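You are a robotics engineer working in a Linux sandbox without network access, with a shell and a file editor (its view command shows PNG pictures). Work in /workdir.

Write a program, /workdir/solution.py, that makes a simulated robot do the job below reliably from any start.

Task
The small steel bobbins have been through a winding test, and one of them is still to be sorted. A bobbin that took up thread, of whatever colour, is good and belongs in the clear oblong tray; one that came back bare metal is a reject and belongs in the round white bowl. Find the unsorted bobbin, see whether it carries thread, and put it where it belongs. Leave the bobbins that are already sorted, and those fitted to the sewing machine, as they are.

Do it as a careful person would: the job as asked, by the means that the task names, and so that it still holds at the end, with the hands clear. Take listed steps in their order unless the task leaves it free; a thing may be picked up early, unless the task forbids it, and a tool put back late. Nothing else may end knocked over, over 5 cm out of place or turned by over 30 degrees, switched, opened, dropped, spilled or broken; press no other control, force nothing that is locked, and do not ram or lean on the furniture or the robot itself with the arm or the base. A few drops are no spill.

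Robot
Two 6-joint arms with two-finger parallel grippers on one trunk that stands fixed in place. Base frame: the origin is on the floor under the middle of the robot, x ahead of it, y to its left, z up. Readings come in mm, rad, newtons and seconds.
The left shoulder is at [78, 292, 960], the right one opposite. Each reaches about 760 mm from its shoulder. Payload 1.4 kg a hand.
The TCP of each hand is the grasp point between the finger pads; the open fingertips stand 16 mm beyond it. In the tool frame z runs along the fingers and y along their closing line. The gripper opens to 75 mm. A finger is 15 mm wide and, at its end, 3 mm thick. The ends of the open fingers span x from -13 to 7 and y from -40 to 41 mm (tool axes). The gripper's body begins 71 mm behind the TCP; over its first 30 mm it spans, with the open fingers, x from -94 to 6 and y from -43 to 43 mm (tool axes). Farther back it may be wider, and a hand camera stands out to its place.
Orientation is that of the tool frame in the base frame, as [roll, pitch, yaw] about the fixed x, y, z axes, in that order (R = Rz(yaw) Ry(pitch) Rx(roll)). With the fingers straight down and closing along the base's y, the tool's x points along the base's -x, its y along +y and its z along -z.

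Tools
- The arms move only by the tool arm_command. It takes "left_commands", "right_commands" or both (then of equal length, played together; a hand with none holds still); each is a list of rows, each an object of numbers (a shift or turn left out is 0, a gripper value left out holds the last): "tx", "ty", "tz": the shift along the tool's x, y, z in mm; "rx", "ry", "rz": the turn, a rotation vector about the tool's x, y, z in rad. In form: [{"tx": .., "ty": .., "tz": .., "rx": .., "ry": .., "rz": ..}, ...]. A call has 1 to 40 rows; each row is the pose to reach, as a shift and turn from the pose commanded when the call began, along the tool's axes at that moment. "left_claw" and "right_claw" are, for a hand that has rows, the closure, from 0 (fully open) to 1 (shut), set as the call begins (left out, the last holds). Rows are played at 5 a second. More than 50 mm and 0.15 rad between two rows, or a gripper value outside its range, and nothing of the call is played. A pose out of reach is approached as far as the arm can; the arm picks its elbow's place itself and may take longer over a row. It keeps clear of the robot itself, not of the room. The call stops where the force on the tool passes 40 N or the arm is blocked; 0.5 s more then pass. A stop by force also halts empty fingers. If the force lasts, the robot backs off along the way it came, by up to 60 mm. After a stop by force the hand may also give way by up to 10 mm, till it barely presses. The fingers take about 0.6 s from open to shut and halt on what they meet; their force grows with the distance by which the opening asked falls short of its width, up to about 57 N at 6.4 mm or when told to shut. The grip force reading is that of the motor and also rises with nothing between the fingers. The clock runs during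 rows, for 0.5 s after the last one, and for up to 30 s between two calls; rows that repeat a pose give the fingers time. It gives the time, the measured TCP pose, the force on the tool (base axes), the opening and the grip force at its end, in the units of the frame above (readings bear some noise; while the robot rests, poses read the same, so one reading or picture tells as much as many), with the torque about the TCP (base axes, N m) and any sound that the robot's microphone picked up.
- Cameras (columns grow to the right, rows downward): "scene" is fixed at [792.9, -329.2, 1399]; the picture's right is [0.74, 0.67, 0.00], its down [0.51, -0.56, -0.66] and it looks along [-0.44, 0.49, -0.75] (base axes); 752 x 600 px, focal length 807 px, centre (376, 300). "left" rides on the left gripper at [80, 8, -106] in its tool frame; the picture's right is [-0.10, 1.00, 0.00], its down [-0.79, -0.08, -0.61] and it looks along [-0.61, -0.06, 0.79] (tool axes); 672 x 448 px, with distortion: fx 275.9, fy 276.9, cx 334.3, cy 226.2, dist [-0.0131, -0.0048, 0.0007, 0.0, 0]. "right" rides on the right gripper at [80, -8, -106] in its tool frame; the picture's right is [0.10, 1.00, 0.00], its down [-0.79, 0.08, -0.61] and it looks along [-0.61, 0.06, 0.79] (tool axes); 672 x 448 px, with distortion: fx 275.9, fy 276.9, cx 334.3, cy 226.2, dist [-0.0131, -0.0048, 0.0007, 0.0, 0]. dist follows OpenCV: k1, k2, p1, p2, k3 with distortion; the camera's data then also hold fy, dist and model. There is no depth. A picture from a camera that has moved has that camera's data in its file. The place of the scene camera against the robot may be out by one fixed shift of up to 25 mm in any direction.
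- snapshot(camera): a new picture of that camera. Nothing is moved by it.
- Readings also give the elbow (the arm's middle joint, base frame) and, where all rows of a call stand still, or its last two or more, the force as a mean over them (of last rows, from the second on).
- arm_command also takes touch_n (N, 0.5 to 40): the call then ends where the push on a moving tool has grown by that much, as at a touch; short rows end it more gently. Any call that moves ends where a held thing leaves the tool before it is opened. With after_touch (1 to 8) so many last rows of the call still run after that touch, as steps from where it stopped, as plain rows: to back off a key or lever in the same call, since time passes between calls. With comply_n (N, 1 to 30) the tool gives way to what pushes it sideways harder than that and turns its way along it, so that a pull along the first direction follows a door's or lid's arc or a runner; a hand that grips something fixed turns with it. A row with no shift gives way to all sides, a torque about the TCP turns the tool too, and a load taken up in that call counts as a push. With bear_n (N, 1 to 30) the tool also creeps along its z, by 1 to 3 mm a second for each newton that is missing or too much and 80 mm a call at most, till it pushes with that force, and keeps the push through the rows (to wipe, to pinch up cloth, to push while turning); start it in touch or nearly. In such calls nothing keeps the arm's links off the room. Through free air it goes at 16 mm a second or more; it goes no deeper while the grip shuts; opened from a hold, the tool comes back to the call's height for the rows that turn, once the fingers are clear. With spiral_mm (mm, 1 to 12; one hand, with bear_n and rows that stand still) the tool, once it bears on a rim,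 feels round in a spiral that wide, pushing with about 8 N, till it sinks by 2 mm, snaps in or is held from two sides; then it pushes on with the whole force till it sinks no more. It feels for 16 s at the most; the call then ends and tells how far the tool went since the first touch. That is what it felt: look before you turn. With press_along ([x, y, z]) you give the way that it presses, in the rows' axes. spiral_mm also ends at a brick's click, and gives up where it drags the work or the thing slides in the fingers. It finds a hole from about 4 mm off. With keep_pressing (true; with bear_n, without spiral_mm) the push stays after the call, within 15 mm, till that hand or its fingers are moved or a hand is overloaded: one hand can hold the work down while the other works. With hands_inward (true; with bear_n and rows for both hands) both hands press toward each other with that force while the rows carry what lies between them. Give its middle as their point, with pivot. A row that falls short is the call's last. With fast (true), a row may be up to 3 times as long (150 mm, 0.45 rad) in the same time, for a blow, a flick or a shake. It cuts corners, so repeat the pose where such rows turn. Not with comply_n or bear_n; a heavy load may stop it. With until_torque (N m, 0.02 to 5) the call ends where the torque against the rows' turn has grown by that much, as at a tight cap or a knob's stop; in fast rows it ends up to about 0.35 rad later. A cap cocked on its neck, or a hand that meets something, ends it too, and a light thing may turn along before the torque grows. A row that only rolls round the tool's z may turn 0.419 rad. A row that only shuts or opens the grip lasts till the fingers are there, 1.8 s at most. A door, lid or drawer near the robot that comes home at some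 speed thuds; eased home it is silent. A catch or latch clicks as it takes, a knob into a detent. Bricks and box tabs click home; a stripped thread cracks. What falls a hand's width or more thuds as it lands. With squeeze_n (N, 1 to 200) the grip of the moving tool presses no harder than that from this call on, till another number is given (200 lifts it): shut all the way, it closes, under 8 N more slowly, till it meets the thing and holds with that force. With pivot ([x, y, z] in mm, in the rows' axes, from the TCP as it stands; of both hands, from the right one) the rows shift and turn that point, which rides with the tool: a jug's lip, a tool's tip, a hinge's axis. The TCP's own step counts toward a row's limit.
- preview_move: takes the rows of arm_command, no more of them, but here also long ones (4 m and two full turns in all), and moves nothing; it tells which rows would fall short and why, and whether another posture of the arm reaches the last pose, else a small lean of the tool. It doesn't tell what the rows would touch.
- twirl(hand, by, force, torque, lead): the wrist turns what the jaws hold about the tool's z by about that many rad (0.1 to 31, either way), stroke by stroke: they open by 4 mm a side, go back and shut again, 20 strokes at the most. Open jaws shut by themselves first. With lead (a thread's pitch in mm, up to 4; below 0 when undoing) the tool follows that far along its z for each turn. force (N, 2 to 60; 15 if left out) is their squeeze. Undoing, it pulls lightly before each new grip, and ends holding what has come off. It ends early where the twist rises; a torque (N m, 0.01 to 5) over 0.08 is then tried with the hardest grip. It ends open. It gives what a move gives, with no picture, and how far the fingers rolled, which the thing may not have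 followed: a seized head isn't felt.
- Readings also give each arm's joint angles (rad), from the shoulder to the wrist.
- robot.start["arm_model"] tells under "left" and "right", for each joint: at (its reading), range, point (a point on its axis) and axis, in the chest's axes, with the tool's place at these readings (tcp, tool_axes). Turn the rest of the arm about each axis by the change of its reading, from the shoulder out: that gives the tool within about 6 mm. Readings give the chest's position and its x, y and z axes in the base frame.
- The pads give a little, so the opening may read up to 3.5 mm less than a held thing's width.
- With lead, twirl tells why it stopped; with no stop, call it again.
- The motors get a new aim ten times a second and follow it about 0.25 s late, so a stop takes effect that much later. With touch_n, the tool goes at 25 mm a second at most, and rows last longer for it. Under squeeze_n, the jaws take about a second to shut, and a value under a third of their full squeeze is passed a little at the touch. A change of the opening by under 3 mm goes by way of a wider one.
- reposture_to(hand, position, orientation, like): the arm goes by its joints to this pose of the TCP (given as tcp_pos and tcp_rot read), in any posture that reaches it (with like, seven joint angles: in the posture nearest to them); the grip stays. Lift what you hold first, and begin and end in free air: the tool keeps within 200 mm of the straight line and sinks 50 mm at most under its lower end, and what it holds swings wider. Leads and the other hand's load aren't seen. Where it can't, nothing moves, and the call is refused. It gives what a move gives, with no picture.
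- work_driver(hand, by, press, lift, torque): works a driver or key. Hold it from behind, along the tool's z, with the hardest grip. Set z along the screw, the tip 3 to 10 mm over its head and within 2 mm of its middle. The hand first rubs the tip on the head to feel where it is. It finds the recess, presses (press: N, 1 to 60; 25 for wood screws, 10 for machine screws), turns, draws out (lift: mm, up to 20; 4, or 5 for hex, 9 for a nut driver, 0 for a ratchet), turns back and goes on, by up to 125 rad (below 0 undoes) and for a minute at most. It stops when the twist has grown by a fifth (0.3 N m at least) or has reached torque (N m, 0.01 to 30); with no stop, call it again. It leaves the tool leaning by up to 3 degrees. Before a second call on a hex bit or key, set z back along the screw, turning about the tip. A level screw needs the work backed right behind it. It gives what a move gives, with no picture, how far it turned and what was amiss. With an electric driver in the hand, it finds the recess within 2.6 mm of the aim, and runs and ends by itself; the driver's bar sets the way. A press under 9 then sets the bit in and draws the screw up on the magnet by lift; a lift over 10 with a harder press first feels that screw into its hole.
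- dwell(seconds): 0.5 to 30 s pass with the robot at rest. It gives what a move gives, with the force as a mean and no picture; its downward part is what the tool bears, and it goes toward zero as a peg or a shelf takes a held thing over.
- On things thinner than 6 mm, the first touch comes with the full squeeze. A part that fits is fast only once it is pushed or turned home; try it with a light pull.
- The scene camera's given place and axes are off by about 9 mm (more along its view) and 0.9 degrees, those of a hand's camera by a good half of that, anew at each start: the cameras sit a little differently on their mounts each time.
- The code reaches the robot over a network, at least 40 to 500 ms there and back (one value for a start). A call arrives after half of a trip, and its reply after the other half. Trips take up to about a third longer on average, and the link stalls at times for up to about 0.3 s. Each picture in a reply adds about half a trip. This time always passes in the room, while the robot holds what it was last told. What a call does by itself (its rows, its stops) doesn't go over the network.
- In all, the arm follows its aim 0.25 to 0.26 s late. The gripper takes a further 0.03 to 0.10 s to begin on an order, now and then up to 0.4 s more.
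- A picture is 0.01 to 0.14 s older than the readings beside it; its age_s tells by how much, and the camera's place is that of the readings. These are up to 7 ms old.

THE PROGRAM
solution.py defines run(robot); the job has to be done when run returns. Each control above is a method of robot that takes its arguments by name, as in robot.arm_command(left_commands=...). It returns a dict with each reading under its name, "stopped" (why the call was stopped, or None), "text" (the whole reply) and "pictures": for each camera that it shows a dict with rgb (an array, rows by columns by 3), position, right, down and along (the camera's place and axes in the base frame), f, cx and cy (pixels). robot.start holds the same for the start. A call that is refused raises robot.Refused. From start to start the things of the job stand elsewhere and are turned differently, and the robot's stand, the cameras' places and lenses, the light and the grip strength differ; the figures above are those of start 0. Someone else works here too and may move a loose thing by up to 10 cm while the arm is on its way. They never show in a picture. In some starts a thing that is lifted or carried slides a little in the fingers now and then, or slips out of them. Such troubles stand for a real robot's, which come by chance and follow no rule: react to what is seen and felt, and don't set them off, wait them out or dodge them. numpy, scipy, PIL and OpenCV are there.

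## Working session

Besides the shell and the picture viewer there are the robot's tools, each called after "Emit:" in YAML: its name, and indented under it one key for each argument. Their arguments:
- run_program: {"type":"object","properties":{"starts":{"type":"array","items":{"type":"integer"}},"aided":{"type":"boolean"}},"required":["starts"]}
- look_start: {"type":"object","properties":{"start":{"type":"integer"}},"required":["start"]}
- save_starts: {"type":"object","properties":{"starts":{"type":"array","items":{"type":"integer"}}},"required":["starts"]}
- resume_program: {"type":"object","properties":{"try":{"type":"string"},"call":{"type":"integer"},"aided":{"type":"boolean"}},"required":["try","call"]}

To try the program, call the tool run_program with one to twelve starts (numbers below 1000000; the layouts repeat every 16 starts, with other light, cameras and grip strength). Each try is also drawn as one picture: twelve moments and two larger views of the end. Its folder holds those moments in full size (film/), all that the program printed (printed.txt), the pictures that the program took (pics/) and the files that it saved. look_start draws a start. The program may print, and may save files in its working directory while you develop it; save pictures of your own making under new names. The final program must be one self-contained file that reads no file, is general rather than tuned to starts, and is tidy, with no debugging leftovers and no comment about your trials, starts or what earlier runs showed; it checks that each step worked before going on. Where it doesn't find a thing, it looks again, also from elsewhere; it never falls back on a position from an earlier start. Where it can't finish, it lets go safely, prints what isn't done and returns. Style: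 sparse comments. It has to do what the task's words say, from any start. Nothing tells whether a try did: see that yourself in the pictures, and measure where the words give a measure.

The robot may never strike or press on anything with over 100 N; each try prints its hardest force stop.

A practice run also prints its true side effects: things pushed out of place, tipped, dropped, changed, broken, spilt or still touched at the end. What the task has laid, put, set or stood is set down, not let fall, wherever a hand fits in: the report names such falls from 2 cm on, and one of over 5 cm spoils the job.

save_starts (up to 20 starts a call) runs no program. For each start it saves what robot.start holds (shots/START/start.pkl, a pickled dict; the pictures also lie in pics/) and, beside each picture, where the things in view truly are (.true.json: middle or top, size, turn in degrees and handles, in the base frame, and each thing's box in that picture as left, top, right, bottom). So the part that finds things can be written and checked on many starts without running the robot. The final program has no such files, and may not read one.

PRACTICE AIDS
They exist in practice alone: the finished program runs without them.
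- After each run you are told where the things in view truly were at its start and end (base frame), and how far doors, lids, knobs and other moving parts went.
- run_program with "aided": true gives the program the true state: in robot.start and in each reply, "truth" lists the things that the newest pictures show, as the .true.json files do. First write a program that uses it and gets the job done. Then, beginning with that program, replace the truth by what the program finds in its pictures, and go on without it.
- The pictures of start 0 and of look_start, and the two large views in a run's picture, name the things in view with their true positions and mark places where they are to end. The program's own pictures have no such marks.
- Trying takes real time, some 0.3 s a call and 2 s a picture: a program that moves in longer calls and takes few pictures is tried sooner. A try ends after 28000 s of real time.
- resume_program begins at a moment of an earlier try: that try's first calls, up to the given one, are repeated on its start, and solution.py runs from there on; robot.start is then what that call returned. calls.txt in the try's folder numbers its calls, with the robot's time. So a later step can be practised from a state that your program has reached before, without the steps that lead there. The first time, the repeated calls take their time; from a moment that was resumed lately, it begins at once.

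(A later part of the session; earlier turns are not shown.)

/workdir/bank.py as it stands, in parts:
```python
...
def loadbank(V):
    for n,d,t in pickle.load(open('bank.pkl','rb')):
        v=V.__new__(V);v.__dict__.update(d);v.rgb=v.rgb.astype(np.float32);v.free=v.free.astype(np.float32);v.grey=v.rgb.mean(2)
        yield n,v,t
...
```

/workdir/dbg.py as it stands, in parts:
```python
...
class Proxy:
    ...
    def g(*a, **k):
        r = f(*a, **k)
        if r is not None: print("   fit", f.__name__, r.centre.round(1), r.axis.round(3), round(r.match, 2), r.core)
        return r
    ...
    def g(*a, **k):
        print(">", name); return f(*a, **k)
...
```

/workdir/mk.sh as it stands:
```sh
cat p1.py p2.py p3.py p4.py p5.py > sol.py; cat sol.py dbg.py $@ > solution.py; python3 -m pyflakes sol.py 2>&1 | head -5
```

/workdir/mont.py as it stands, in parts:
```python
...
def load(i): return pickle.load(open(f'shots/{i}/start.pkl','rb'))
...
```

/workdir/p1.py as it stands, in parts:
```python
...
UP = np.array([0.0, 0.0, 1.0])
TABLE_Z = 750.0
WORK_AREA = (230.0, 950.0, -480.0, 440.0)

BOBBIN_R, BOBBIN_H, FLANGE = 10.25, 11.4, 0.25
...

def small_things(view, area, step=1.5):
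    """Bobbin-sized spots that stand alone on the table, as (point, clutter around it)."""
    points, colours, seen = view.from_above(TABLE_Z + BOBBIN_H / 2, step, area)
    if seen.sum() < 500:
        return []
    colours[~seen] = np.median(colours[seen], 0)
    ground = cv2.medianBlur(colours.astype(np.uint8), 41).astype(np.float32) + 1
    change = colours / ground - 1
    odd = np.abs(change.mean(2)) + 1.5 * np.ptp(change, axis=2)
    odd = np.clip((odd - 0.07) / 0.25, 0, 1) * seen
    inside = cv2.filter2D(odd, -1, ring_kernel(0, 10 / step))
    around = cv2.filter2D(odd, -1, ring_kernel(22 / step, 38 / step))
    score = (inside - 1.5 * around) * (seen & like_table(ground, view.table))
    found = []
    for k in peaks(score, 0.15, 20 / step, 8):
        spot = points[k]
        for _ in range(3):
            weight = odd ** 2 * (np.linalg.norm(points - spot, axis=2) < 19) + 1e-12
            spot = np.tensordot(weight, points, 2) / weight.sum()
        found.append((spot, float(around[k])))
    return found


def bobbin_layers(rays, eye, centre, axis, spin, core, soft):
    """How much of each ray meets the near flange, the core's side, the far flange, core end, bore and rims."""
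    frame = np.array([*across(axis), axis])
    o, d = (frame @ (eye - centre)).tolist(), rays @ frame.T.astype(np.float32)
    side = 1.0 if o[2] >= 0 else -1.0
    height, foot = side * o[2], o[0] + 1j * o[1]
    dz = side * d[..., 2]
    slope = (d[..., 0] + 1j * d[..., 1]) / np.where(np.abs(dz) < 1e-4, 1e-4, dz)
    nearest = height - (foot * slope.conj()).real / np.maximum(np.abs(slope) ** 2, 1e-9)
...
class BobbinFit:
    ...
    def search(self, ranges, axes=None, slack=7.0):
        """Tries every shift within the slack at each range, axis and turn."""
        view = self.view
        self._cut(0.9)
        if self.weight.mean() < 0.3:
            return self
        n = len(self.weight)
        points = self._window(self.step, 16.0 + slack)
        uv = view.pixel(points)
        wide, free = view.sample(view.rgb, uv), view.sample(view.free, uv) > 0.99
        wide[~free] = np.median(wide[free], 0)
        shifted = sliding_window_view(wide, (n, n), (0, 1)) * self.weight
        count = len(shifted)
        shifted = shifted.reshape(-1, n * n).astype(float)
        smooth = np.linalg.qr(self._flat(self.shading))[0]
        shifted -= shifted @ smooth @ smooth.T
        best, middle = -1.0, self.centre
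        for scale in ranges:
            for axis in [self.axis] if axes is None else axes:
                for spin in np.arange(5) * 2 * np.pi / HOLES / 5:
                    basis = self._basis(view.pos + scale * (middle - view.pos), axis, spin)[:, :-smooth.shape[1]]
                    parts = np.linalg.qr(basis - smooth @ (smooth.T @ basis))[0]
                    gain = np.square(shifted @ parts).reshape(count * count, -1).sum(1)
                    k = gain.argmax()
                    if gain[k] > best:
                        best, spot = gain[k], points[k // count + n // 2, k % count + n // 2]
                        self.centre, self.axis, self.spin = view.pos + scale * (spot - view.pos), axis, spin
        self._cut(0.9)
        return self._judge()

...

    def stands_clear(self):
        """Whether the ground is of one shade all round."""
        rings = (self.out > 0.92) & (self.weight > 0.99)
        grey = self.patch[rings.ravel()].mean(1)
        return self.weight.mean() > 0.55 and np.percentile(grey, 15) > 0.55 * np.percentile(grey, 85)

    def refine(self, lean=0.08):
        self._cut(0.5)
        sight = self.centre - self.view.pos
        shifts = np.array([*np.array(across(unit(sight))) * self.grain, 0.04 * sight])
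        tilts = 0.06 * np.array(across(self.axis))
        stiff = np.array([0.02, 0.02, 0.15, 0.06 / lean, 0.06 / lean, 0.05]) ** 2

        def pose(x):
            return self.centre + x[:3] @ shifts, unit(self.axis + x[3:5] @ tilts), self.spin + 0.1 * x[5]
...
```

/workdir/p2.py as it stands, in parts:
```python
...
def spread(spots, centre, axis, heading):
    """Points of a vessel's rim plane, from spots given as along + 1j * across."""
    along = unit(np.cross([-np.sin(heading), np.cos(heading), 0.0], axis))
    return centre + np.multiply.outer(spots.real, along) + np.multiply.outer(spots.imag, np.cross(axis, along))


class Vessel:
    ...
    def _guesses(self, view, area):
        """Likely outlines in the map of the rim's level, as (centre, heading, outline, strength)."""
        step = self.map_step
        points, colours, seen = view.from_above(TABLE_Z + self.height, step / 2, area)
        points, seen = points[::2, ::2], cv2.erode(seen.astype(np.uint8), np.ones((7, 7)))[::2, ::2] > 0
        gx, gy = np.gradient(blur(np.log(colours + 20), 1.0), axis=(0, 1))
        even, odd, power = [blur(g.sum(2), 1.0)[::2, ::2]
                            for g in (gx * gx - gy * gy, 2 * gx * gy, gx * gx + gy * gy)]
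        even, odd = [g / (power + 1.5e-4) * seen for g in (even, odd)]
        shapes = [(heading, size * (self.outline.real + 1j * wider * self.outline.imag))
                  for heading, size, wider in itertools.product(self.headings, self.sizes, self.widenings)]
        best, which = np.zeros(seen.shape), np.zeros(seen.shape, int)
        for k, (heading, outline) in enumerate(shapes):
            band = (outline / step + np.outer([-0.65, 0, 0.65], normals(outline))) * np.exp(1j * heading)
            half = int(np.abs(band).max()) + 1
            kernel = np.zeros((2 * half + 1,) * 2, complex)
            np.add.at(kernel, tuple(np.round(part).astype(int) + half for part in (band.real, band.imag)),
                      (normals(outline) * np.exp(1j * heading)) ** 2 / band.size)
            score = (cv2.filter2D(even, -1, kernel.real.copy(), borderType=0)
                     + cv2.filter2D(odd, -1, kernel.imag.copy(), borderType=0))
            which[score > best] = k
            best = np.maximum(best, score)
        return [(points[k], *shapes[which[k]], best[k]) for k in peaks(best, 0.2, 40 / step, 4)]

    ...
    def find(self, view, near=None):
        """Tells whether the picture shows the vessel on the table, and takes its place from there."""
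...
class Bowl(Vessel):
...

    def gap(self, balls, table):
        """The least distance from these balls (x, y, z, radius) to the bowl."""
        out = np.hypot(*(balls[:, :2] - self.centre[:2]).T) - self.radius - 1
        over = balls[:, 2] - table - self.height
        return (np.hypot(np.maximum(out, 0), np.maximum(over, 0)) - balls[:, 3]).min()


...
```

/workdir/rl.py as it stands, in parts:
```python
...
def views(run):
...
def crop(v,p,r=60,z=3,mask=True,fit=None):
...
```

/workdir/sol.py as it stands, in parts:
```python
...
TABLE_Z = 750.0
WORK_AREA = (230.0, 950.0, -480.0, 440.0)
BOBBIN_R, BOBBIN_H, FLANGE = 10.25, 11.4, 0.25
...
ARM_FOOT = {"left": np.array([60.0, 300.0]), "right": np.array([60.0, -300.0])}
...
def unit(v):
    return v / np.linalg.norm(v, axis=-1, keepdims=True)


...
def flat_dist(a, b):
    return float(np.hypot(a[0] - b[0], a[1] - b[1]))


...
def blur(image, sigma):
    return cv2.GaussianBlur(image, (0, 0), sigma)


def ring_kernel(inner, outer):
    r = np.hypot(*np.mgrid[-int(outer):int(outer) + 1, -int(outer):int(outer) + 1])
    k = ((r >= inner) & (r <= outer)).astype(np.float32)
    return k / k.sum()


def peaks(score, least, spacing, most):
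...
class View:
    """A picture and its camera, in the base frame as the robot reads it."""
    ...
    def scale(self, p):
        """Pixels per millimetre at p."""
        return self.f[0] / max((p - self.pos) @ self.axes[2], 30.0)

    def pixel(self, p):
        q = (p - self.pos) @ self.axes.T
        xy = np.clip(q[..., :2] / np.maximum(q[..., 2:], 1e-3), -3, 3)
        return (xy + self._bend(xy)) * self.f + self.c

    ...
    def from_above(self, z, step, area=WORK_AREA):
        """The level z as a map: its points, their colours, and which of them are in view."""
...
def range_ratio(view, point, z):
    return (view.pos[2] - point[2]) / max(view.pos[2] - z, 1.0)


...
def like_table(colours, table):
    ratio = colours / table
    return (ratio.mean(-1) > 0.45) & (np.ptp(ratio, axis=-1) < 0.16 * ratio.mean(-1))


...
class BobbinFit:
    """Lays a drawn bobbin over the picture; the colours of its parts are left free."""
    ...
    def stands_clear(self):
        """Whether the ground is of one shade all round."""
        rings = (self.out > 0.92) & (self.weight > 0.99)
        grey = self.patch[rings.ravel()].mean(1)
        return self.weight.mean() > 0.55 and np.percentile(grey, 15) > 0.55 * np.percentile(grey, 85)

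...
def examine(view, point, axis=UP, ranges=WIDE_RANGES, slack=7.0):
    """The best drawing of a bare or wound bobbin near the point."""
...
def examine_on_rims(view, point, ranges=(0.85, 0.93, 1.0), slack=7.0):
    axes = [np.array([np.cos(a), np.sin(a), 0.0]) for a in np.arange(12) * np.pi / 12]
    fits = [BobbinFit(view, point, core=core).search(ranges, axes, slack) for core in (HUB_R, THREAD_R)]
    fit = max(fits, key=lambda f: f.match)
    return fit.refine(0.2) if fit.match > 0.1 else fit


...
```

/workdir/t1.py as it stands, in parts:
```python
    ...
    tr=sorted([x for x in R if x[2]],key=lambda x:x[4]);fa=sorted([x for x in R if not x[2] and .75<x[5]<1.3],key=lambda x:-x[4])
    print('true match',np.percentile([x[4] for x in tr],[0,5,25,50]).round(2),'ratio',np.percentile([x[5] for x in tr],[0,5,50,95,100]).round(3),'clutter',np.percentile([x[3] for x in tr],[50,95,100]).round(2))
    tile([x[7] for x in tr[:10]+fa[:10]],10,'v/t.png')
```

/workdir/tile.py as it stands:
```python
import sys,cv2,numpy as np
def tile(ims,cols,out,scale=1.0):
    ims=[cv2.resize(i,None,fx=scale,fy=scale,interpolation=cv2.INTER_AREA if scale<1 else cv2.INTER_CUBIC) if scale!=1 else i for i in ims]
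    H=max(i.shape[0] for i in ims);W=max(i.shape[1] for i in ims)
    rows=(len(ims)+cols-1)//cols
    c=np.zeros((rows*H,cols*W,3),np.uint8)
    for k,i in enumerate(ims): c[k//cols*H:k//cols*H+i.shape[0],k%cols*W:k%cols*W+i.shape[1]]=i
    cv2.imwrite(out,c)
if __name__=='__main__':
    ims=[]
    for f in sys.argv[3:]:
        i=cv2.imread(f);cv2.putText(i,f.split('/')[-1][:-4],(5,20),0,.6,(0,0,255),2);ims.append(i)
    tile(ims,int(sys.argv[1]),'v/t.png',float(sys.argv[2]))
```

View /workdir/v/t.png

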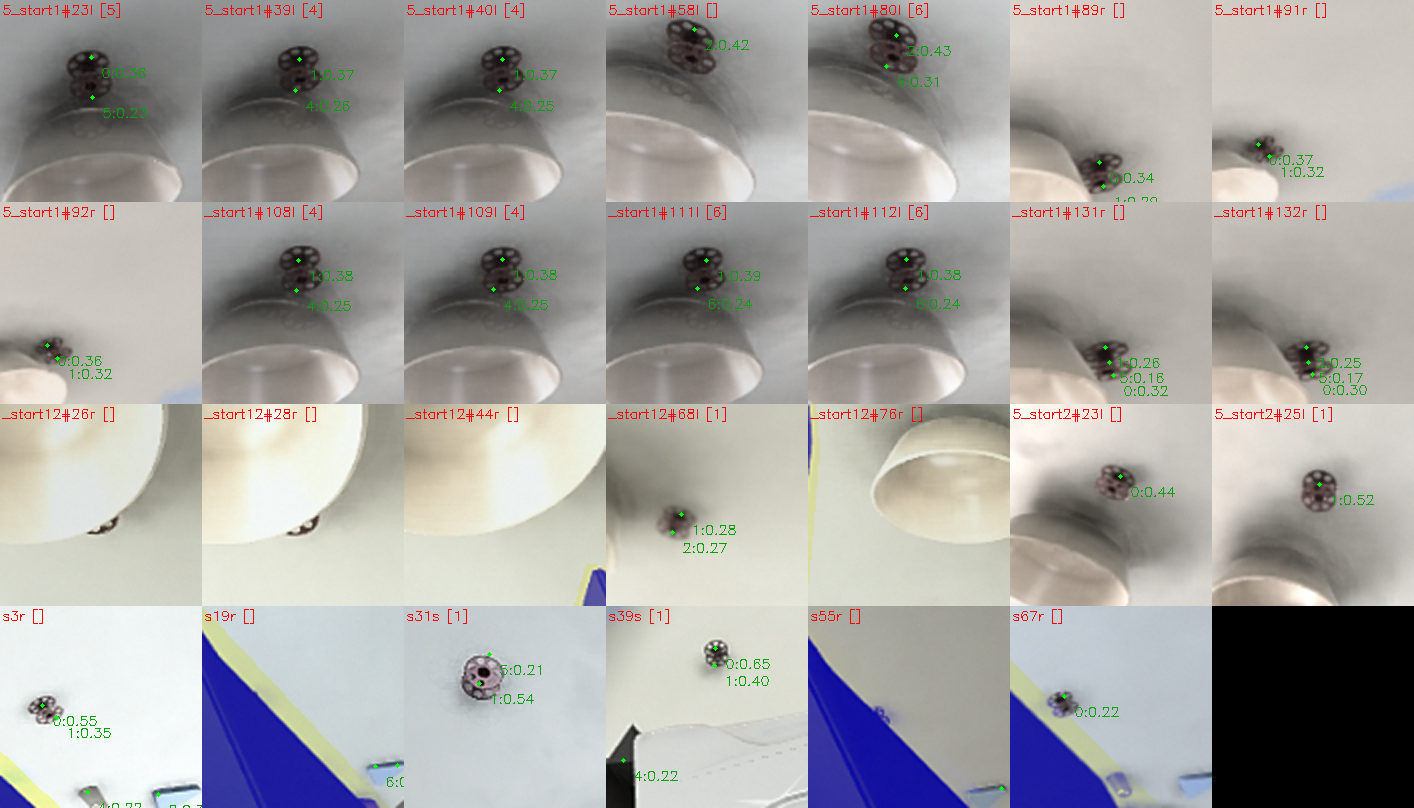

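```bash
cd /workdir && export OMP_NUM_THREADS=1 OPENBLAS_NUM_THREADS=1 && cat > t29.py <<'EOF'
from t25 import *
import time
cv2.setNumThreads(1)
from multiprocessing import Pool
def spots(view, area, step=1.5):
    points, colours, seen = view.from_above(TABLE_Z + BOBBIN_H / 2, step, area)
    if seen.sum() < 500:
        return []
    gx, gy = np.gradient(blur(np.log(colours + 20), 0.7), axis=(0, 1))
    even, odd, power = [g.mean(2) for g in (gx * gx - gy * gy, 2 * gx * gy, gx * gx + gy * gy)]
    gain = cv2.erode(seen.astype(np.uint8), np.ones((5, 5))) / (power + 0.006)
    even, odd, power = [cv2.filter2D(g * gain, -1, ring_kernel(0, 12 / step)) for g in (even, odd, power)]
    detail = power - np.hypot(even, odd)
    clutter = cv2.filter2D(detail, -1, ring_kernel(30 / step, 45 / step))
    table = (like_table(colours, view.table) | ~seen).astype(np.float32)
    table = cv2.filter2D(table, -1, ring_kernel(20 / step, 45 / step))
    score = (detail - 2.5 * clutter) * table * (table > 0.4) * seen
    found = []
    for k in peaks(score, 0.08, 28 / step, 6):
        spot = points[k]
        for _ in range(4):
            weight = detail ** 2 * (np.linalg.norm(points - spot, axis=2) < 22) + 1e-12
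            spot = np.tensordot(weight, points, 2) / weight.sum()
        found.append((spot, float(score[k]), float(clutter[k]), float(table[k]), float(detail[k])))
    return found
B=None
def one(i):
    n,v,tr=B[i];out=[]
    for k,(p,score,clutter,table,detail) in enumerate(spots(v,WORK_AREA)):
        if min(flat_dist(p, foot) for foot in ARM_FOOT.values()) > 760: continue
        d=dict(n=n,i=i,k=k,p=p,score=score,clutter=clutter,table=table,detail=detail,tr=tr)
        for lab,f in (('up',examine(v,p)),('rim',examine_on_rims(v,p))):
            s=unit(p-v.pos);e=f.centre-v.pos;e=e*np.linalg.norm(p-v.pos)/np.linalg.norm(e)+v.pos-p
            d[lab]=dict(match=f.match,core=f.core,centre=f.centre,axis=f.axis,spin=f.spin,grain=f.grain,ratio=range_ratio(v,f.centre,756 if lab=='up' else 760),clear=f.match>0 and f.stands_clear(),off=np.linalg.norm(e),w=f.weight.mean())
        out.append(d)
    return out
if __name__=='__main__':
    raw=pickle.load(open('bank.pkl','rb'))
    class L:
        def __getitem__(s,i):
            n,d,t=raw[i];v=View.__new__(View);v.__dict__.update(d);v.rgb=v.rgb.astype(np.float32);v.free=v.free.astype(np.float32);v.grey=v.rgb.mean(2);return n,v,t
    B=L()
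    o=[x for y in Pool(2).map(one,range(len(raw)),chunksize=4) for x in y]
    pickle.dump(o,open('o29.pkl','wb'));print(len(o))
EOF
time python3 t29.py
```

```text
Still running in the background as job /tmp/bash_jobs.1000/19c61c8b83f9 (pid 4898).
```

```bash
cd /workdir && export OMP_NUM_THREADS=1 OPENBLAS_NUM_THREADS=1 && cat /tmp/bash_jobs.1000/19c61c8b83f9/stdout; cat > t30.py <<'EOF'
from t25 import *
o=pickle.load(open('o29.pkl','rb'))
V={i:v for i,(n,v,t) in enumerate(loadbank(View))}
def true(d):
    if d['tr'] is None: return None
    v=V[d['i']]
    s=unit(d['p']-v.pos);e=np.r_[d['tr'],756]-v.pos
    ang=np.degrees(np.arccos(s@unit(e)))
    return flat_dist(d['p'],d['tr'])<(65 if d['n'][-1]=='s' else 45) or (d['n'][-1]!='s' and ang<9 and flat_dist(d['p'],d['tr'])<110)
for d in o: d['true']=true(d)
def show(L,key,cols=10):
    ims=[]
    for d in L:
        f=d[key];v=V[d['i']];r=int(min(60,max(16,26*v.scale(d['p']))))
        class F: pass
        F.centre,F.axis=f['centre'],f['axis']
        im=cv2.resize(crop(v,d['p'],r=r,z=4,mask=False,fit=None),(150,150),interpolation=cv2.INTER_AREA)
        for y,t in ((10,f"{d['n'][-11:]} k{d['k']}"),(22,f"m{f['match']:.2f} c{f['core']:.0f} g{f['grain']:.1f}"),(134,f"s{d['score']:.2f} cl{d['clutter']:.2f} t{d['table']:.1f}"),(146,f"r{f['ratio']:.2f} z{f['axis'][2]:.2f} {int(f['clear'])}")):
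            cv2.putText(im,t,(1,y),0,.38,(0,0,255),1)
        ims.append(im)
    tile(ims,cols,'v/t.png')
if __name__=='__main__':
    T=[d for d in o if d['true']];F=[d for d in o if not d['true']]
    print(len(T),len(F))
    print('true match',np.percentile([d['up']['match'] for d in T],[2,5,10,25,50,75]).round(2))
    G=[d for d in T if d['up']['match']>.45]
    for k in('off','ratio','grain'): print(k,np.percentile([d['up'][k] for d in G],[0,2,10,50,90,98,100]).round(2))
    for k in('score','clutter','table','detail','k'): print(k,np.percentile([d[k] for d in G],[0,2,10,50,90,98,100]).round(2))
    print('axis',np.percentile([d['up']['axis'][2] for d in G],[0,2,10,50]).round(3),'clear',np.mean([d['up']['clear'] for d in G]))
    L=sorted(F,key=lambda d:-d['up']['match'])[:70]
    show(L,'up')
EOF
python3 t30.py
```

```text
1301
271 1030
true match [0.12 0.13 0.44 0.69 0.76 0.83]
off [0.01 0.04 0.12 0.59 3.55 6.94 7.65]
ratio [0.87 0.9  0.98 1.02 1.08 1.13 1.14]
grain [0.55 0.6  0.74 0.96 1.66 1.95 2.06]
score [0.08 0.09 0.12 0.53 0.77 0.82 0.85]
clutter [0.   0.   0.   0.01 0.04 0.05 0.05]
table [0.6  0.76 0.89 0.99 1.   1.   1.  ]
detail [0.2  0.2  0.25 0.59 0.79 0.83 0.86]
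k [0. 0. 0. 0. 3. 5. 5.]
axis [0.991 0.994 0.996 0.999] clear 0.8875
```

View /workdir/v/t.png

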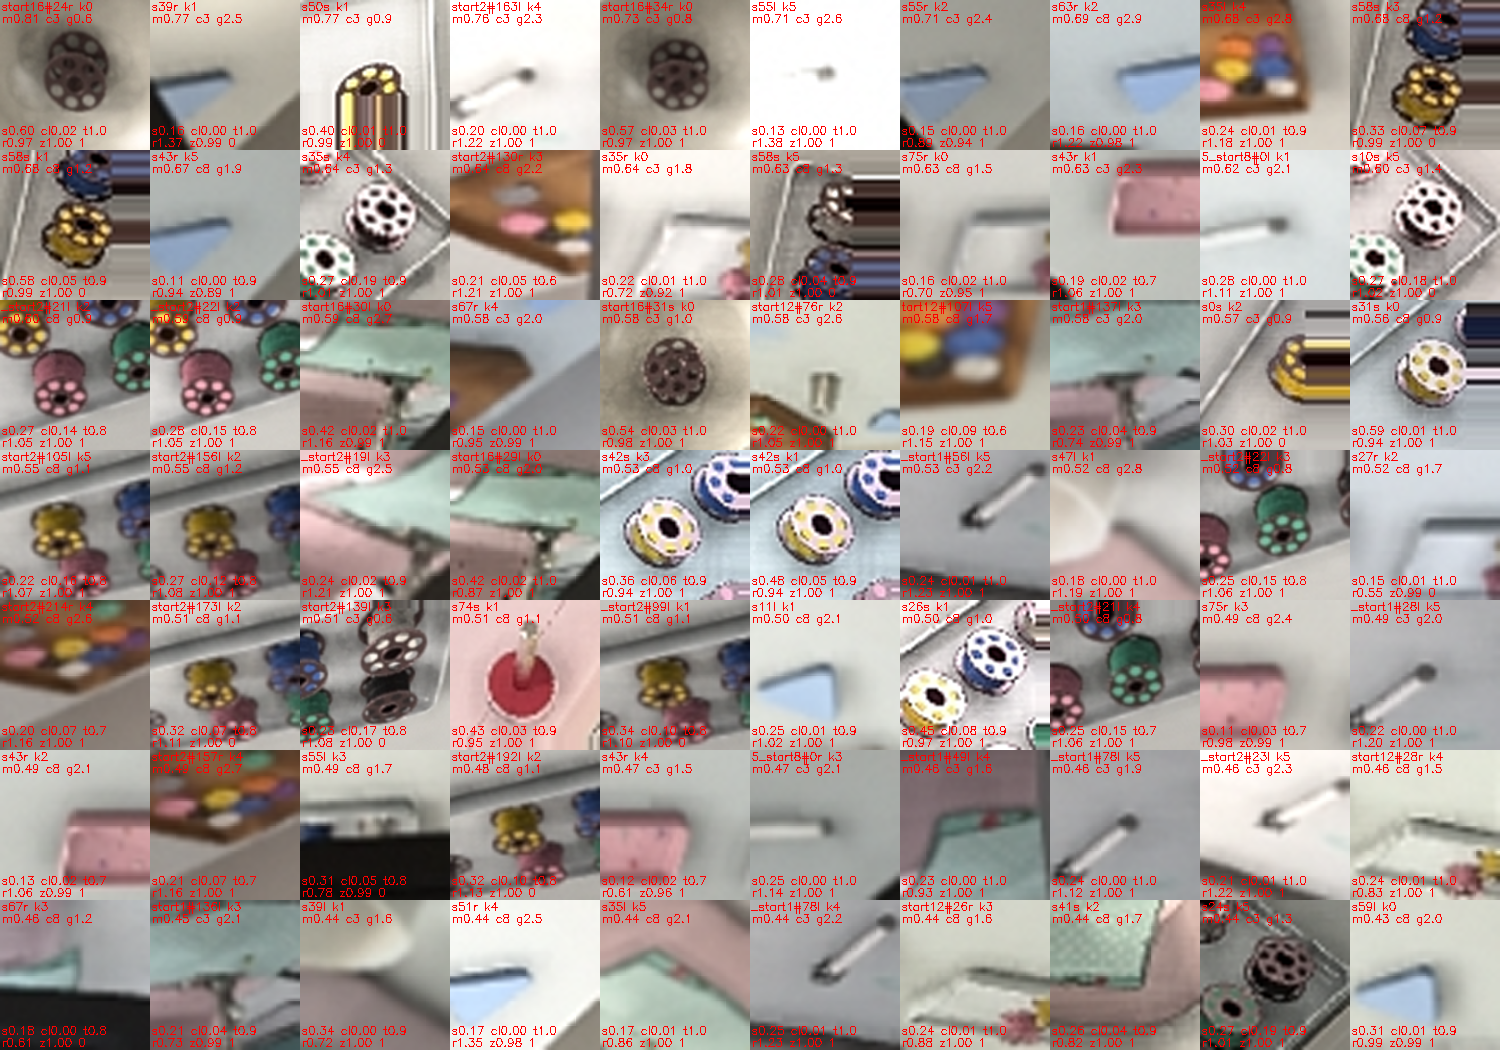

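```bash
cd /workdir && export OMP_NUM_THREADS=1 OPENBLAS_NUM_THREADS=1 && cat > t31.py <<'EOF'
from t30 import *
def val(d,key='up'):
    f=d[key]
    return f['match']+min(d['score'],0.6)-3*d['clutter']
best={}
for d in o:
    if d['true'] and (d['i'] not in best or val(d)>val(best[d['i']])): best[d['i']]=d
T=sorted(best.values(),key=val);F=sorted([d for d in o if not d['true']],key=lambda d:-val(d))
print([round(val(d),2) for d in T[:40]],len(T));print([round(val(d),2) for d in F[:40]])
show(T[:30]+F[:40],'up')
EOF
python3 t31.py
```

```text
[0.58, 0.6, 0.61, 0.62, 0.63, 0.63, 0.63, 0.64, 0.65, 0.65, 0.65, 0.65, 0.65, 0.65, 0.66, 0.66, 0.66, 0.68, 0.75, 0.75, 0.76, 0.8, 0.82, 0.84, 0.84, 0.88, 0.91, 0.92, 0.92, 0.99, 0.99, 1.0, 1.0, 1.0, 1.0, 1.03, 1.04, 1.05, 1.05, 1.06] 210
[1.35, 1.2, 1.13, 1.12, 1.11, 1.03, 0.95, 0.94, 0.93, 0.9, 0.89, 0.88, 0.88, 0.85, 0.84, 0.84, 0.84, 0.83, 0.82, 0.8, 0.8, 0.79, 0.77, 0.76, 0.75, 0.74, 0.74, 0.74, 0.73, 0.73, 0.73, 0.73, 0.72, 0.72, 0.72, 0.71, 0.71, 0.71, 0.7, 0.7]
```

View /workdir/v/t.png

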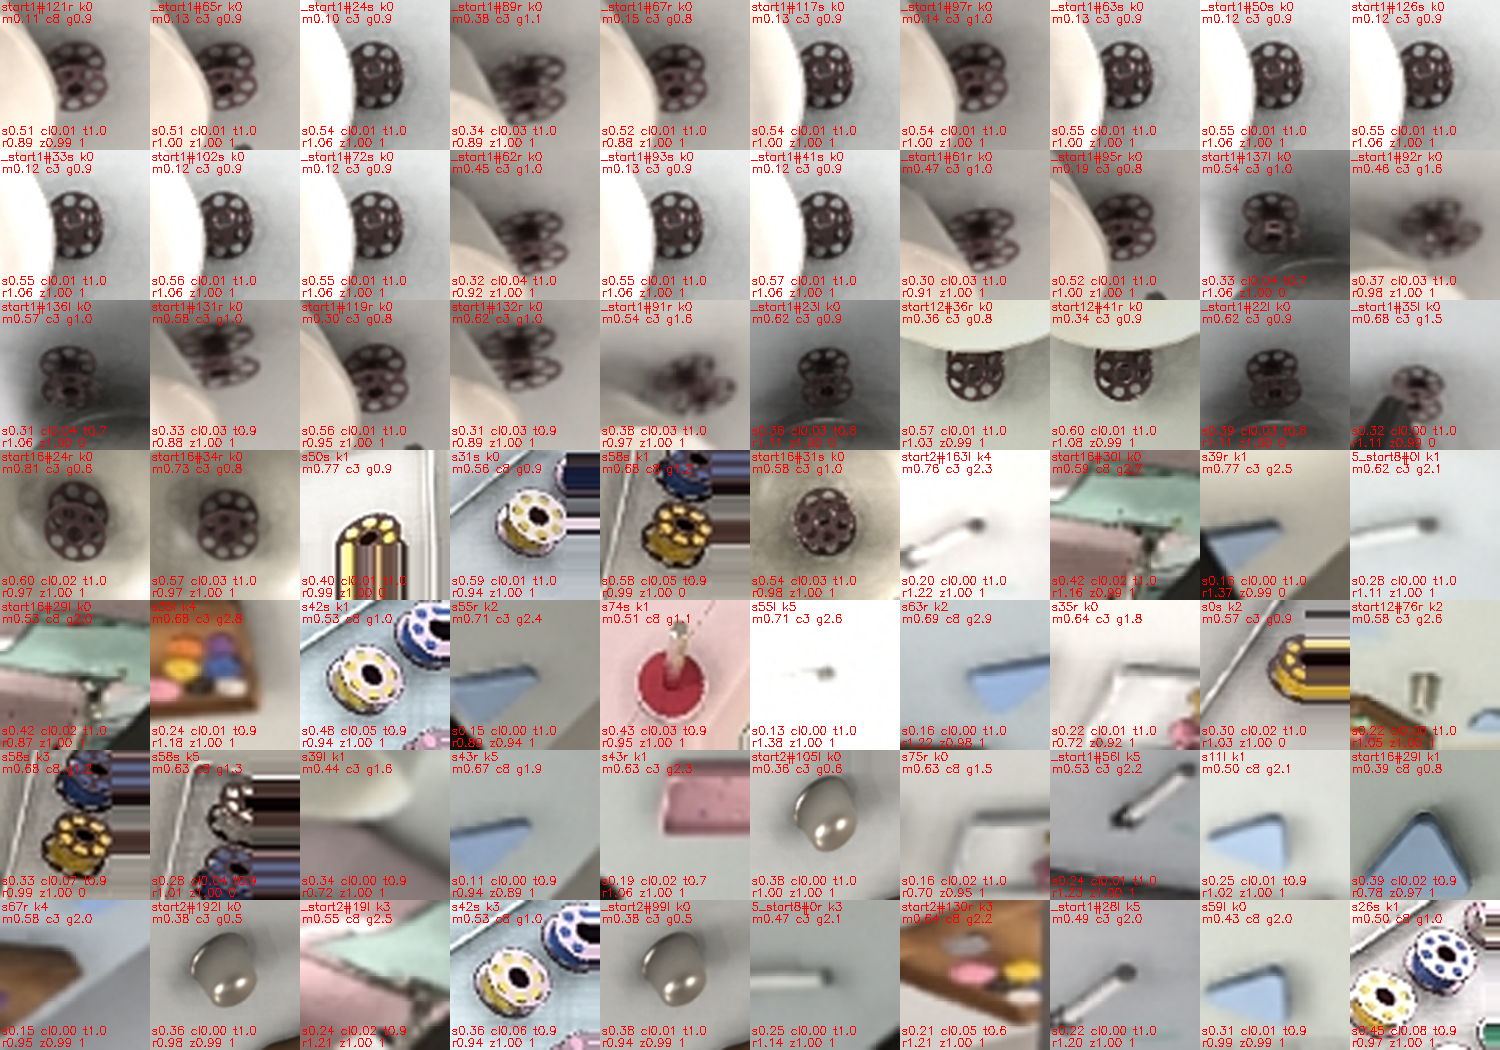

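```bash
cd /workdir && export OMP_NUM_THREADS=1 OPENBLAS_NUM_THREADS=1 && sed -n 150,215p runs/015_start2/full.txt | cut -c1-150; cat > t32.py <<'EOF'
from rl import *
ims=[]
P={45:[449.5,-62.3,749.8],50:[450,-67.6,747.4],52:[449.8,-69.9,746.9],54:[449.8,-69.9,746.9],66:[451.2,-61.7,750.8],70:[451.2,-63.5,750.2]}
for n,cam,a,v,after in views('015_start2'):
    if n in P:
        f=BobbinFit(v,P[n],unit(np.array([.03,-.06,1])))
        ims.append(crop(v,np.array(P[n]),r=45,z=4,fit=f))
        ims.append(crop(v,np.array(P[n]),r=45,z=4,mask=False))
    if n>70:break
tile(ims,4,'v/t.png')
EOF
python3 t32.py
```

```text
   fit track [450.2 -67.8 748.7] [ 0.03  -0.058  0.998] 0.67 3.45
  #78 l t358.3 pos[448.6, -58.9, 761.4] F[-2.1, 1.4, 2.8] o19.3    #79 l t359.4 pos[448.6, -59.0, 761.4] F[-2.6, 1.1, 1.8] o19.3   grip 0.0
  #80 l t361.7 pos[453.2, -60.8, 818.5] F[3.9, -3.4, -1.1] o19.3   err [ 1.2 -1.  -3.2] tilt 36
> deliver
  #81 l t368.5 pos[722.8, 101.8, 834.9] F[-3.2, 0.8, 1.1] o19.3   err [-0.2 -2.8 11.1] tilt 53
  #82 snap left
   find tray [750.7 133.1 747.5] [ 0.06 -0.02] [752.   86.2 740.7]
  #83 l t372.8 pos[736.2, 93.0, 790.6] F[-7.9, 1.9, 2.9] o19.3   err [ -3.5   2.1 -13.8] tilt 60
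  #84 snap left
   find tray [757.  130.6 751.8] [-0.1  -0.02] [759.3  83.8 745.2]
> set_down
  #85 l t376.9 pos[751.7, 87.8, 779.7] F[-3.8, 1.0, 3.6] o19.3   err [ 4.6 -0.6  6.8] tilt 60
  #86 l t378.1 pos[743.7, 90.3, 765.5] F[1.9, -0.8, -1.0] o19.3   err [-3.4  1.9 -7.4] tilt 60
  #87 l t379.3 pos[752.1, 88.1, 771.7] F[2.7, 0.0, 1.5] o19.3   err [ 5.  -0.3  9.7] tilt 60
  #88 l t380.5 pos[746.5, 89.1, 763.7] F[-2.3, 0.3, -2.4] o19.3   err [-0.6  0.7 -3. ] tilt 60
  #89 l t381.7 pos[751.9, 88.1, 768.9] F[0.1, 0.3, 1.2] o19.3   err [ 4.8 -0.3  8.7] tilt 60
  #90 l t382.9 pos[749.0, 88.8, 765.3] F[-9.1, 2.2, 0.5] o19.3   err [1.9 0.4 1.4] tilt 60
  #91 l t384.1 pos[751.8, 88.0, 769.5] F[-0.4, 0.8, 1.0] o19.3   err [ 4.7 -0.4  7.7] tilt 60
  #92 l t385.4 pos[748.5, 88.9, 763.3] F[-0.5, 0.3, -1.5] o19.3   err [ 1.4  0.5 -1.2] tilt 60
  #93 l t386.6 pos[749.9, 88.6, 765.2] F[-5.4, 1.4, 2.6] o19.3   err [2.8 0.2 5.4] tilt 60
  #94 l t387.8 pos[750.2, 88.5, 765.7] F[-3.7, 1.5, 1.2] o27.4   grip 27.0
  #95 l t390.0 pos[746.5, 90.1, 830.7] F[7.7, -1.8, -2.4] o27.4   err [-0.8  0.7 -5. ] tilt 60
> arrived
  #96 snap left
      close [ 3.1 -6.5 -9.5] 0.11
  #97 l t391.9 pos[746.9, 89.9, 850.2] F[3.2, -1.1, -2.0] o27.4   err [ 0.4 -0.2  0.2] tilt 60
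  #98 l t396.2 pos[578.4, 140.9, 851.7] F[7.6, -1.5, -0.4] o74.7   err [-0.4  1.3  0.7] tilt 22
  #99 snap left
   find tray [731.8 142.2 749.9] [-0.06 -0.07] [734.2  95.8 740.8]
      close [15.2 -5.3  1.5] 0.12
  #100 l t403.6 pos[567.5, 147.5, 877.2] F[1.4, -0.5, -1.8] o74.7   err [-3.1  2.1 -3.8] tilt 22
  #101 snap left
   find tray [733.7 147.1 748. ] [-0.05 -0.05] [735.2 100.4 739.7]
      close [16.6 -6.2  1.3] 0.12
  #102 l t410.7 pos[587.8, 143.8, 839.7] F[-4.5, 1.0, 0.0] o74.7   err [ 2.2 -0.9  3.7] tilt 22
  #103 snap left
   find tray [734.8 145.3 748. ] [-0.05 -0.04] [736.1  98.6 740.1]
      close [25.1 -8.  -3.4] 0.33
  #104 l t419.4 pos[588.2, 143.2, 870.2] F[2.4, -1.2, -1.8] o74.7   err [ 0.4 -0.6  0.2] tilt 22
  #105 snap left
  #106 snap scene
> arrived
  #107 l t446.6 pos[580.0, 145.3, 850.3] F[-0.7, 0.4, -1.8] o74.7   err [-0.8  0.4 -0.7] tilt 22
  #108 snap left
   find tray [730.5 144.  750.6] [-0.05 -0.08] [733.8  97.7 741.1]
      close [15.1 -5.4  1.6] 0.05
  #109 l t454.4 pos[576.0, 145.3, 883.6] F[-1.6, -0.1, -2.0] o74.7   err [ 3.1 -0.7  2.6] tilt 22
  #110 snap left
   find tray [733.6 144.5 748.1] [-0.05 -0.05] [735.1  97.9 739.7]
      close [21.4 -6.9 -1.8] 0.29
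  #111 l t461.9 pos[584.7, 142.5, 835.2] F[0.3, 1.1, 1.7] o74.7   err [-1.  -0.1 -0.8] tilt 22
  #112 snap left
   find tray [722.5 149.  754.9] [-0.03 -0.03] [722.2 102.1 747.7]
      close [13.6 -6.8  2.7] 0.13
  #113 l t472.4 pos[585.0, 142.3, 883.3] F[13.9, -4.4, 1.6] o74.7   err [ 0.3 -0.2  3.3] tilt 22
  #114 l t476.2 pos[275.2, 359.3, 973.3] F[2.7, 0.5, 0.2] o74.7   err [ 5.2 -0.7  3.3] tilt 5
  #115 snap scene
  #116 l t486.5 pos[395.9, 202.8, 939.1] F[-2.8, 1.2, -0.7] o74.7   err [-4.1  2.8 -0.9] tilt 15
  #117 snap left
  #118 l t500.8 pos[397.4, 19.1, 937.9] F[-8.0, 6.4, -2.7] o74.7   err [-2.6 -0.9 -2.1] tilt 15
  #119 snap left
  #120 l t510.6 pos[497.0, -1.1, 899.5] F[-5.8, 2.7, -0.6] o74.7   err [-3.  -1.1 -0.5] tilt 28
  #121 snap left
  #122 l t515.4 pos[489.7, 197.9, 942.9] F[3.8, -0.9, 0.6] o74.7   err [-0.3 -2.1  2.9] tilt 45
  #123 snap left
  #124 l t528.4 pos[267.7, 363.5, 966.7] F[2.0, -1.5, -0.7] o74.7   err [-2.3  3.5 -3.3] tilt 5
```

View /workdir/v/t.png

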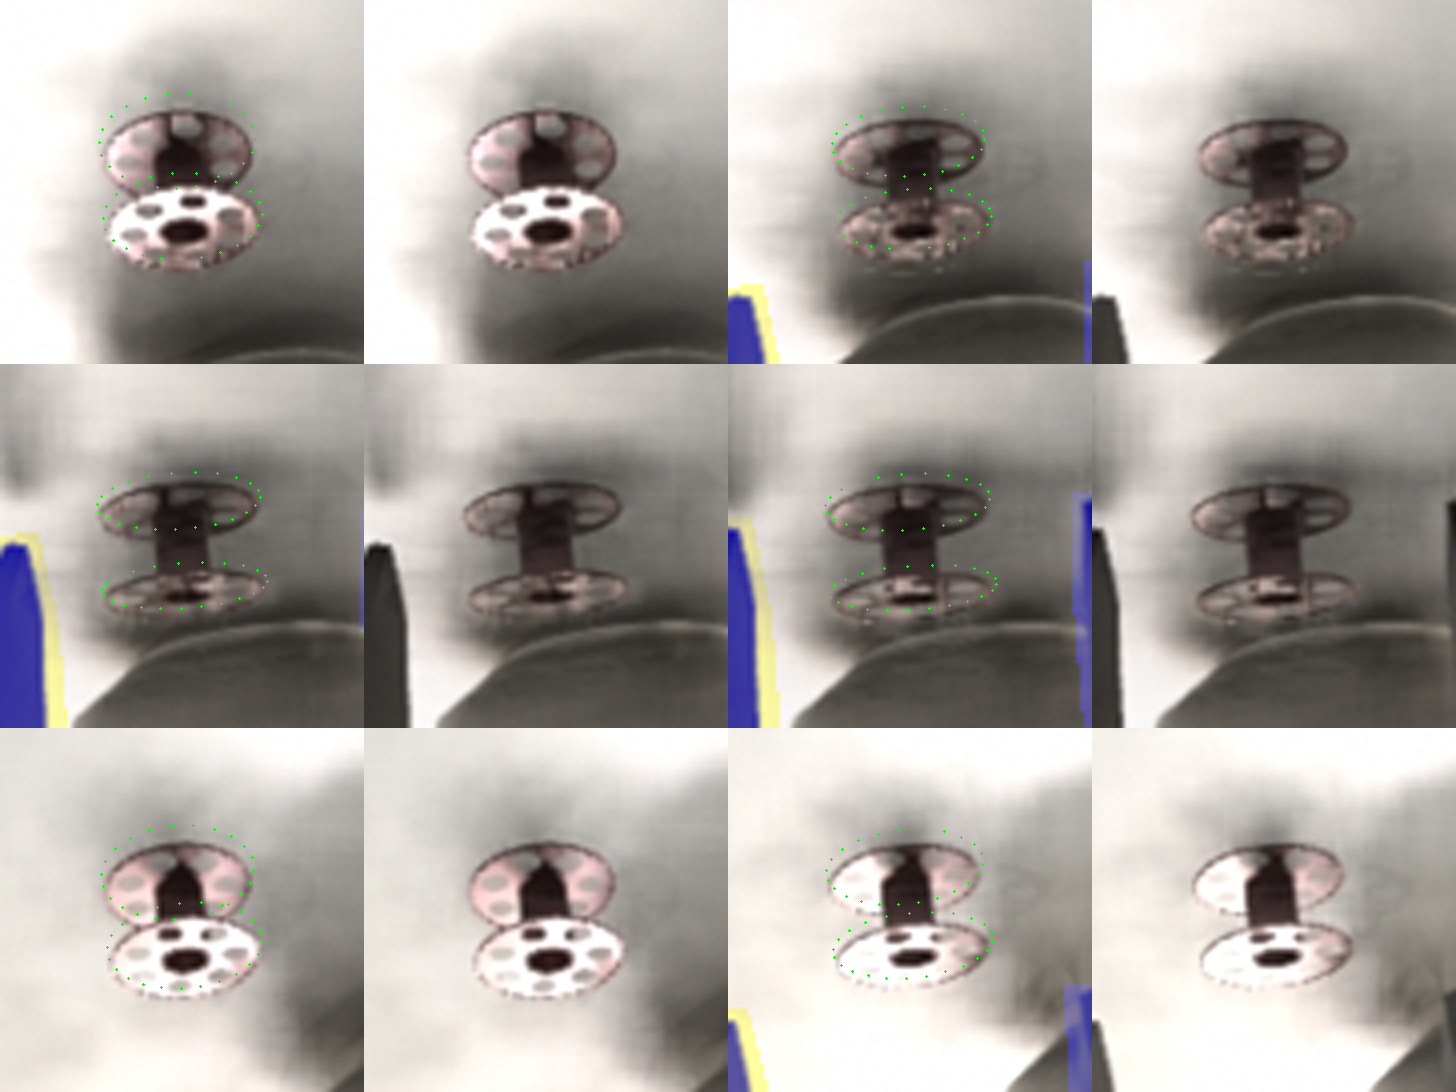

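```bash
cd /workdir && export OMP_NUM_THREADS=1 OPENBLAS_NUM_THREADS=1 && cat > t32.py <<'EOF'
from rl import *
ims=[]
for n,cam,a,v,after in views('015_start2'):
    if n in (84,96,99,103):
        im=v.rgb.astype(np.uint8)[:,:,::-1].copy()
        for p in ([757,84,752],):
            cv2.circle(im,tuple(v.pixel(np.array(p,float)).astype(int).tolist()),3,(0,255,0),-1)
        ims.append(im)
    if n>103:break
tile(ims,2,'v/t.png')
EOF
python3 t32.py
```

```text
(no output)
```

View /workdir/v/t.png

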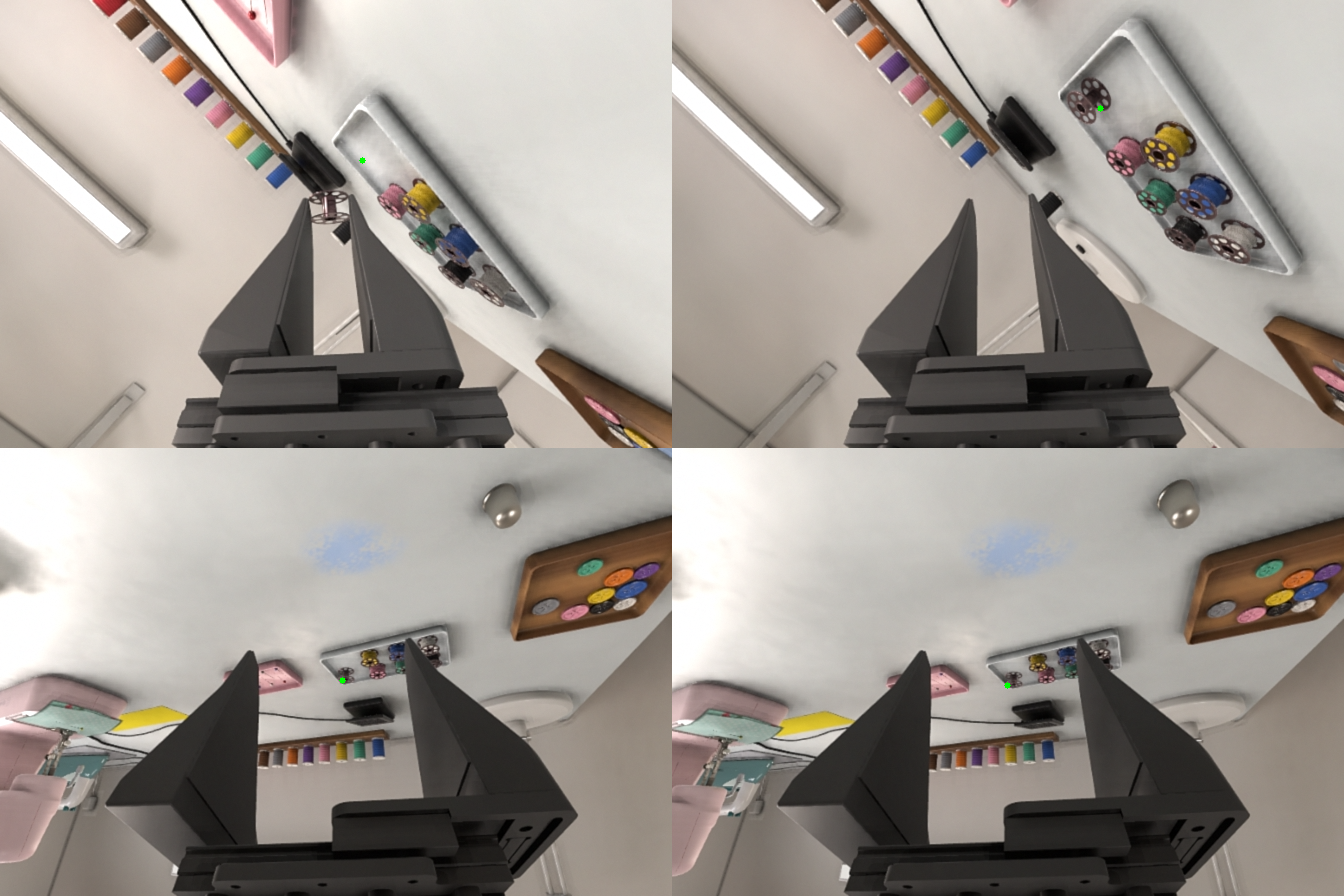

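```bash
cd /workdir && export OMP_NUM_THREADS=1 OPENBLAS_NUM_THREADS=1 && mkdir -p bak && cp p?.py bak/ && cat t22.py t21.py | head -70 && python3 - <<'EOF'
import re
s=open('p1.py').read()
a=s.index('def small_things');b=s.index('def bobbin_layers')
s=s[:a]+'''def edge_tensor(colours, sigma):
    """The edges of a map: two parts that tell their direction, and their power."""
    gx, gy = np.gradient(blur(np.log(colours + 20), sigma), axis=(0, 1))
    return [g.mean(2) for g in (gx * gx - gy * gy, 2 * gx * gy, gx * gx + gy * gy)]


def small_things(view, area, step=1.5):
    """Bobbin-sized spots with edges that run every way, as (merit, point); clutter lowers the merit."""
    points, colours, seen = view.from_above(TABLE_Z + BOBBIN_H / 2, step, area)
    tensor = edge_tensor(colours, 0.7)
    gain = cv2.erode(seen.astype(np.uint8), np.ones((5, 5))) / (tensor[2] + 0.006)
    even, odd, power = [cv2.filter2D(g * gain, -1, ring_kernel(0, 12 / step)) for g in tensor]
    detail = power - np.hypot(even, odd)
    clutter = cv2.filter2D(detail, -1, ring_kernel(30 / step, 45 / step))
    table = (like_table(colours, view.table) | ~seen).astype(np.float32)
    score = (detail - 2.5 * clutter) * cv2.filter2D(table, -1, ring_kernel(20 / step, 45 / step)) * seen
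    found = []
    for k in peaks(score, 0.2, 28 / step, 5):
        spot = points[k]
        for _ in range(4):
            weight = detail ** 2 * (np.linalg.norm(points - spot, axis=2) < 22) + 1e-12
            spot = np.tensordot(weight, points, 2) / weight.sum()
        found.append((float(min(score[k], 0.6) - 3 * clutter[k]), spot))
    return found


'''+s[b:]
a=s.index('    def stands_clear');b=s.index('    def refine')
s=s[:a]+s[b:]
s=s.replace('''        best, middle = -1.0, self.centre
''','''        energy = np.square(shifted).reshape(count * count, -1).sum(1)
        energy, best, middle = energy + 0.2 * energy.mean() + 1.0, -1.0, self.centre
''').replace('''gain = np.square(shifted @ parts).reshape(count * count, -1).sum(1)
''','''gain = np.square(shifted @ parts).reshape(count * count, -1).sum(1) ** 2 / energy ** POW
''')
s=s.replace('TABLE_Z = 750.0\n','TABLE_Z = 750.0\nPOW = 1.0\n')
open('p1.py','w').write(s)
s=open('p2.py').read()
s=s.replace('''        gx, gy = np.gradient(blur(np.log(colours + 20), 1.0), axis=(0, 1))
        even, odd, power = [blur(g.sum(2), 1.0)[::2, ::2]
                            for g in (gx * gx - gy * gy, 2 * gx * gy, gx * gx + gy * gy)]
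        even, odd = [g / (power + 1.5e-4) * seen for g in (even, odd)]
''','''        even, odd, power = [blur(g, 1.0)[::2, ::2] for g in edge_tensor(colours, 1.0)]
        even, odd = [g / (power + 5e-5) * seen for g in (even, odd)]
''')
s=s.replace('''    def gap(self, balls, table):''','''    def hidden(self, view):
        """A copy of the view with the bowl's opening blanked out, if it shows the bowl."""
        bowl, view = copy.copy(self), copy.copy(view)
        if bowl.find(view, self.centre):
            rim = view.pixel(spread(self.outline, bowl.centre, bowl.axis, 0.0))
            opening = cv2.fillConvexPoly(np.zeros_like(view.free), np.round(rim).astype(np.int32), 1)
            view.free = view.free * (blur(opening, 1.0 + 1.5 * view.scale(bowl.centre)) < 0.08)
        return view

    def gap(self, balls, table):''')
open('p2.py','w').write(s)
EOF
sh mk.sh >/dev/null 2>&1
```

```text
from rl import *
from multiprocessing import Pool
cv2.setNumThreads(1)
def one(run):
    out=[]
    for n,cam,a,v,after in views(run):
        m=after and re.match(r'\s+fit track \[(.*?)\] \[(.*?)\] ([\d.]+)',after[0])
        if m and len(out)<7:
            c,ax=[np.array(m[k].split(),float) for k in(1,2)]
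            f=examine(v,c+[2,-2,1],unit(ax),CLOSE_RANGES,9.0)
            ms=[]
            for core in (HUB_R,*sorted(THREAD_RADII)):
                o=copy.copy(f);o.core=core;ms.append(o.refine().misfit)
            out.append(f"{run} {n} h{a.pos[2]-c[2]:.0f} d{(f.centre-c).round(1)} m{f.match:.2f} (was {m[3]}) {np.log(ms[0]/np.array(ms[1:])).round(2)}")
    return out
if __name__=='__main__':
    for o in Pool(2).map(one,sys.argv[1:]): print('\n'.join(o))
from rl import *
import rl,__main__
ims=[]
for n,name,w,c in pickle.load(open('wound.pkl','rb')):
    f=examine(w,c+[2,-2,1]);e=thread_evidence(f)
    print(n,name,(f.centre-c).round(),f.core,round(f.match,2),'ev',round(e,2),round(f.grain,2))
    im=crop(w,f.centre,fit=f,r=40);cv2.putText(im,f'{name} {f.match:.2f} {e:.2f}',(3,15),0,.5,(0,0,255),1);ims.append(im)
tile(ims,6,'v/t.png',1.0)
```

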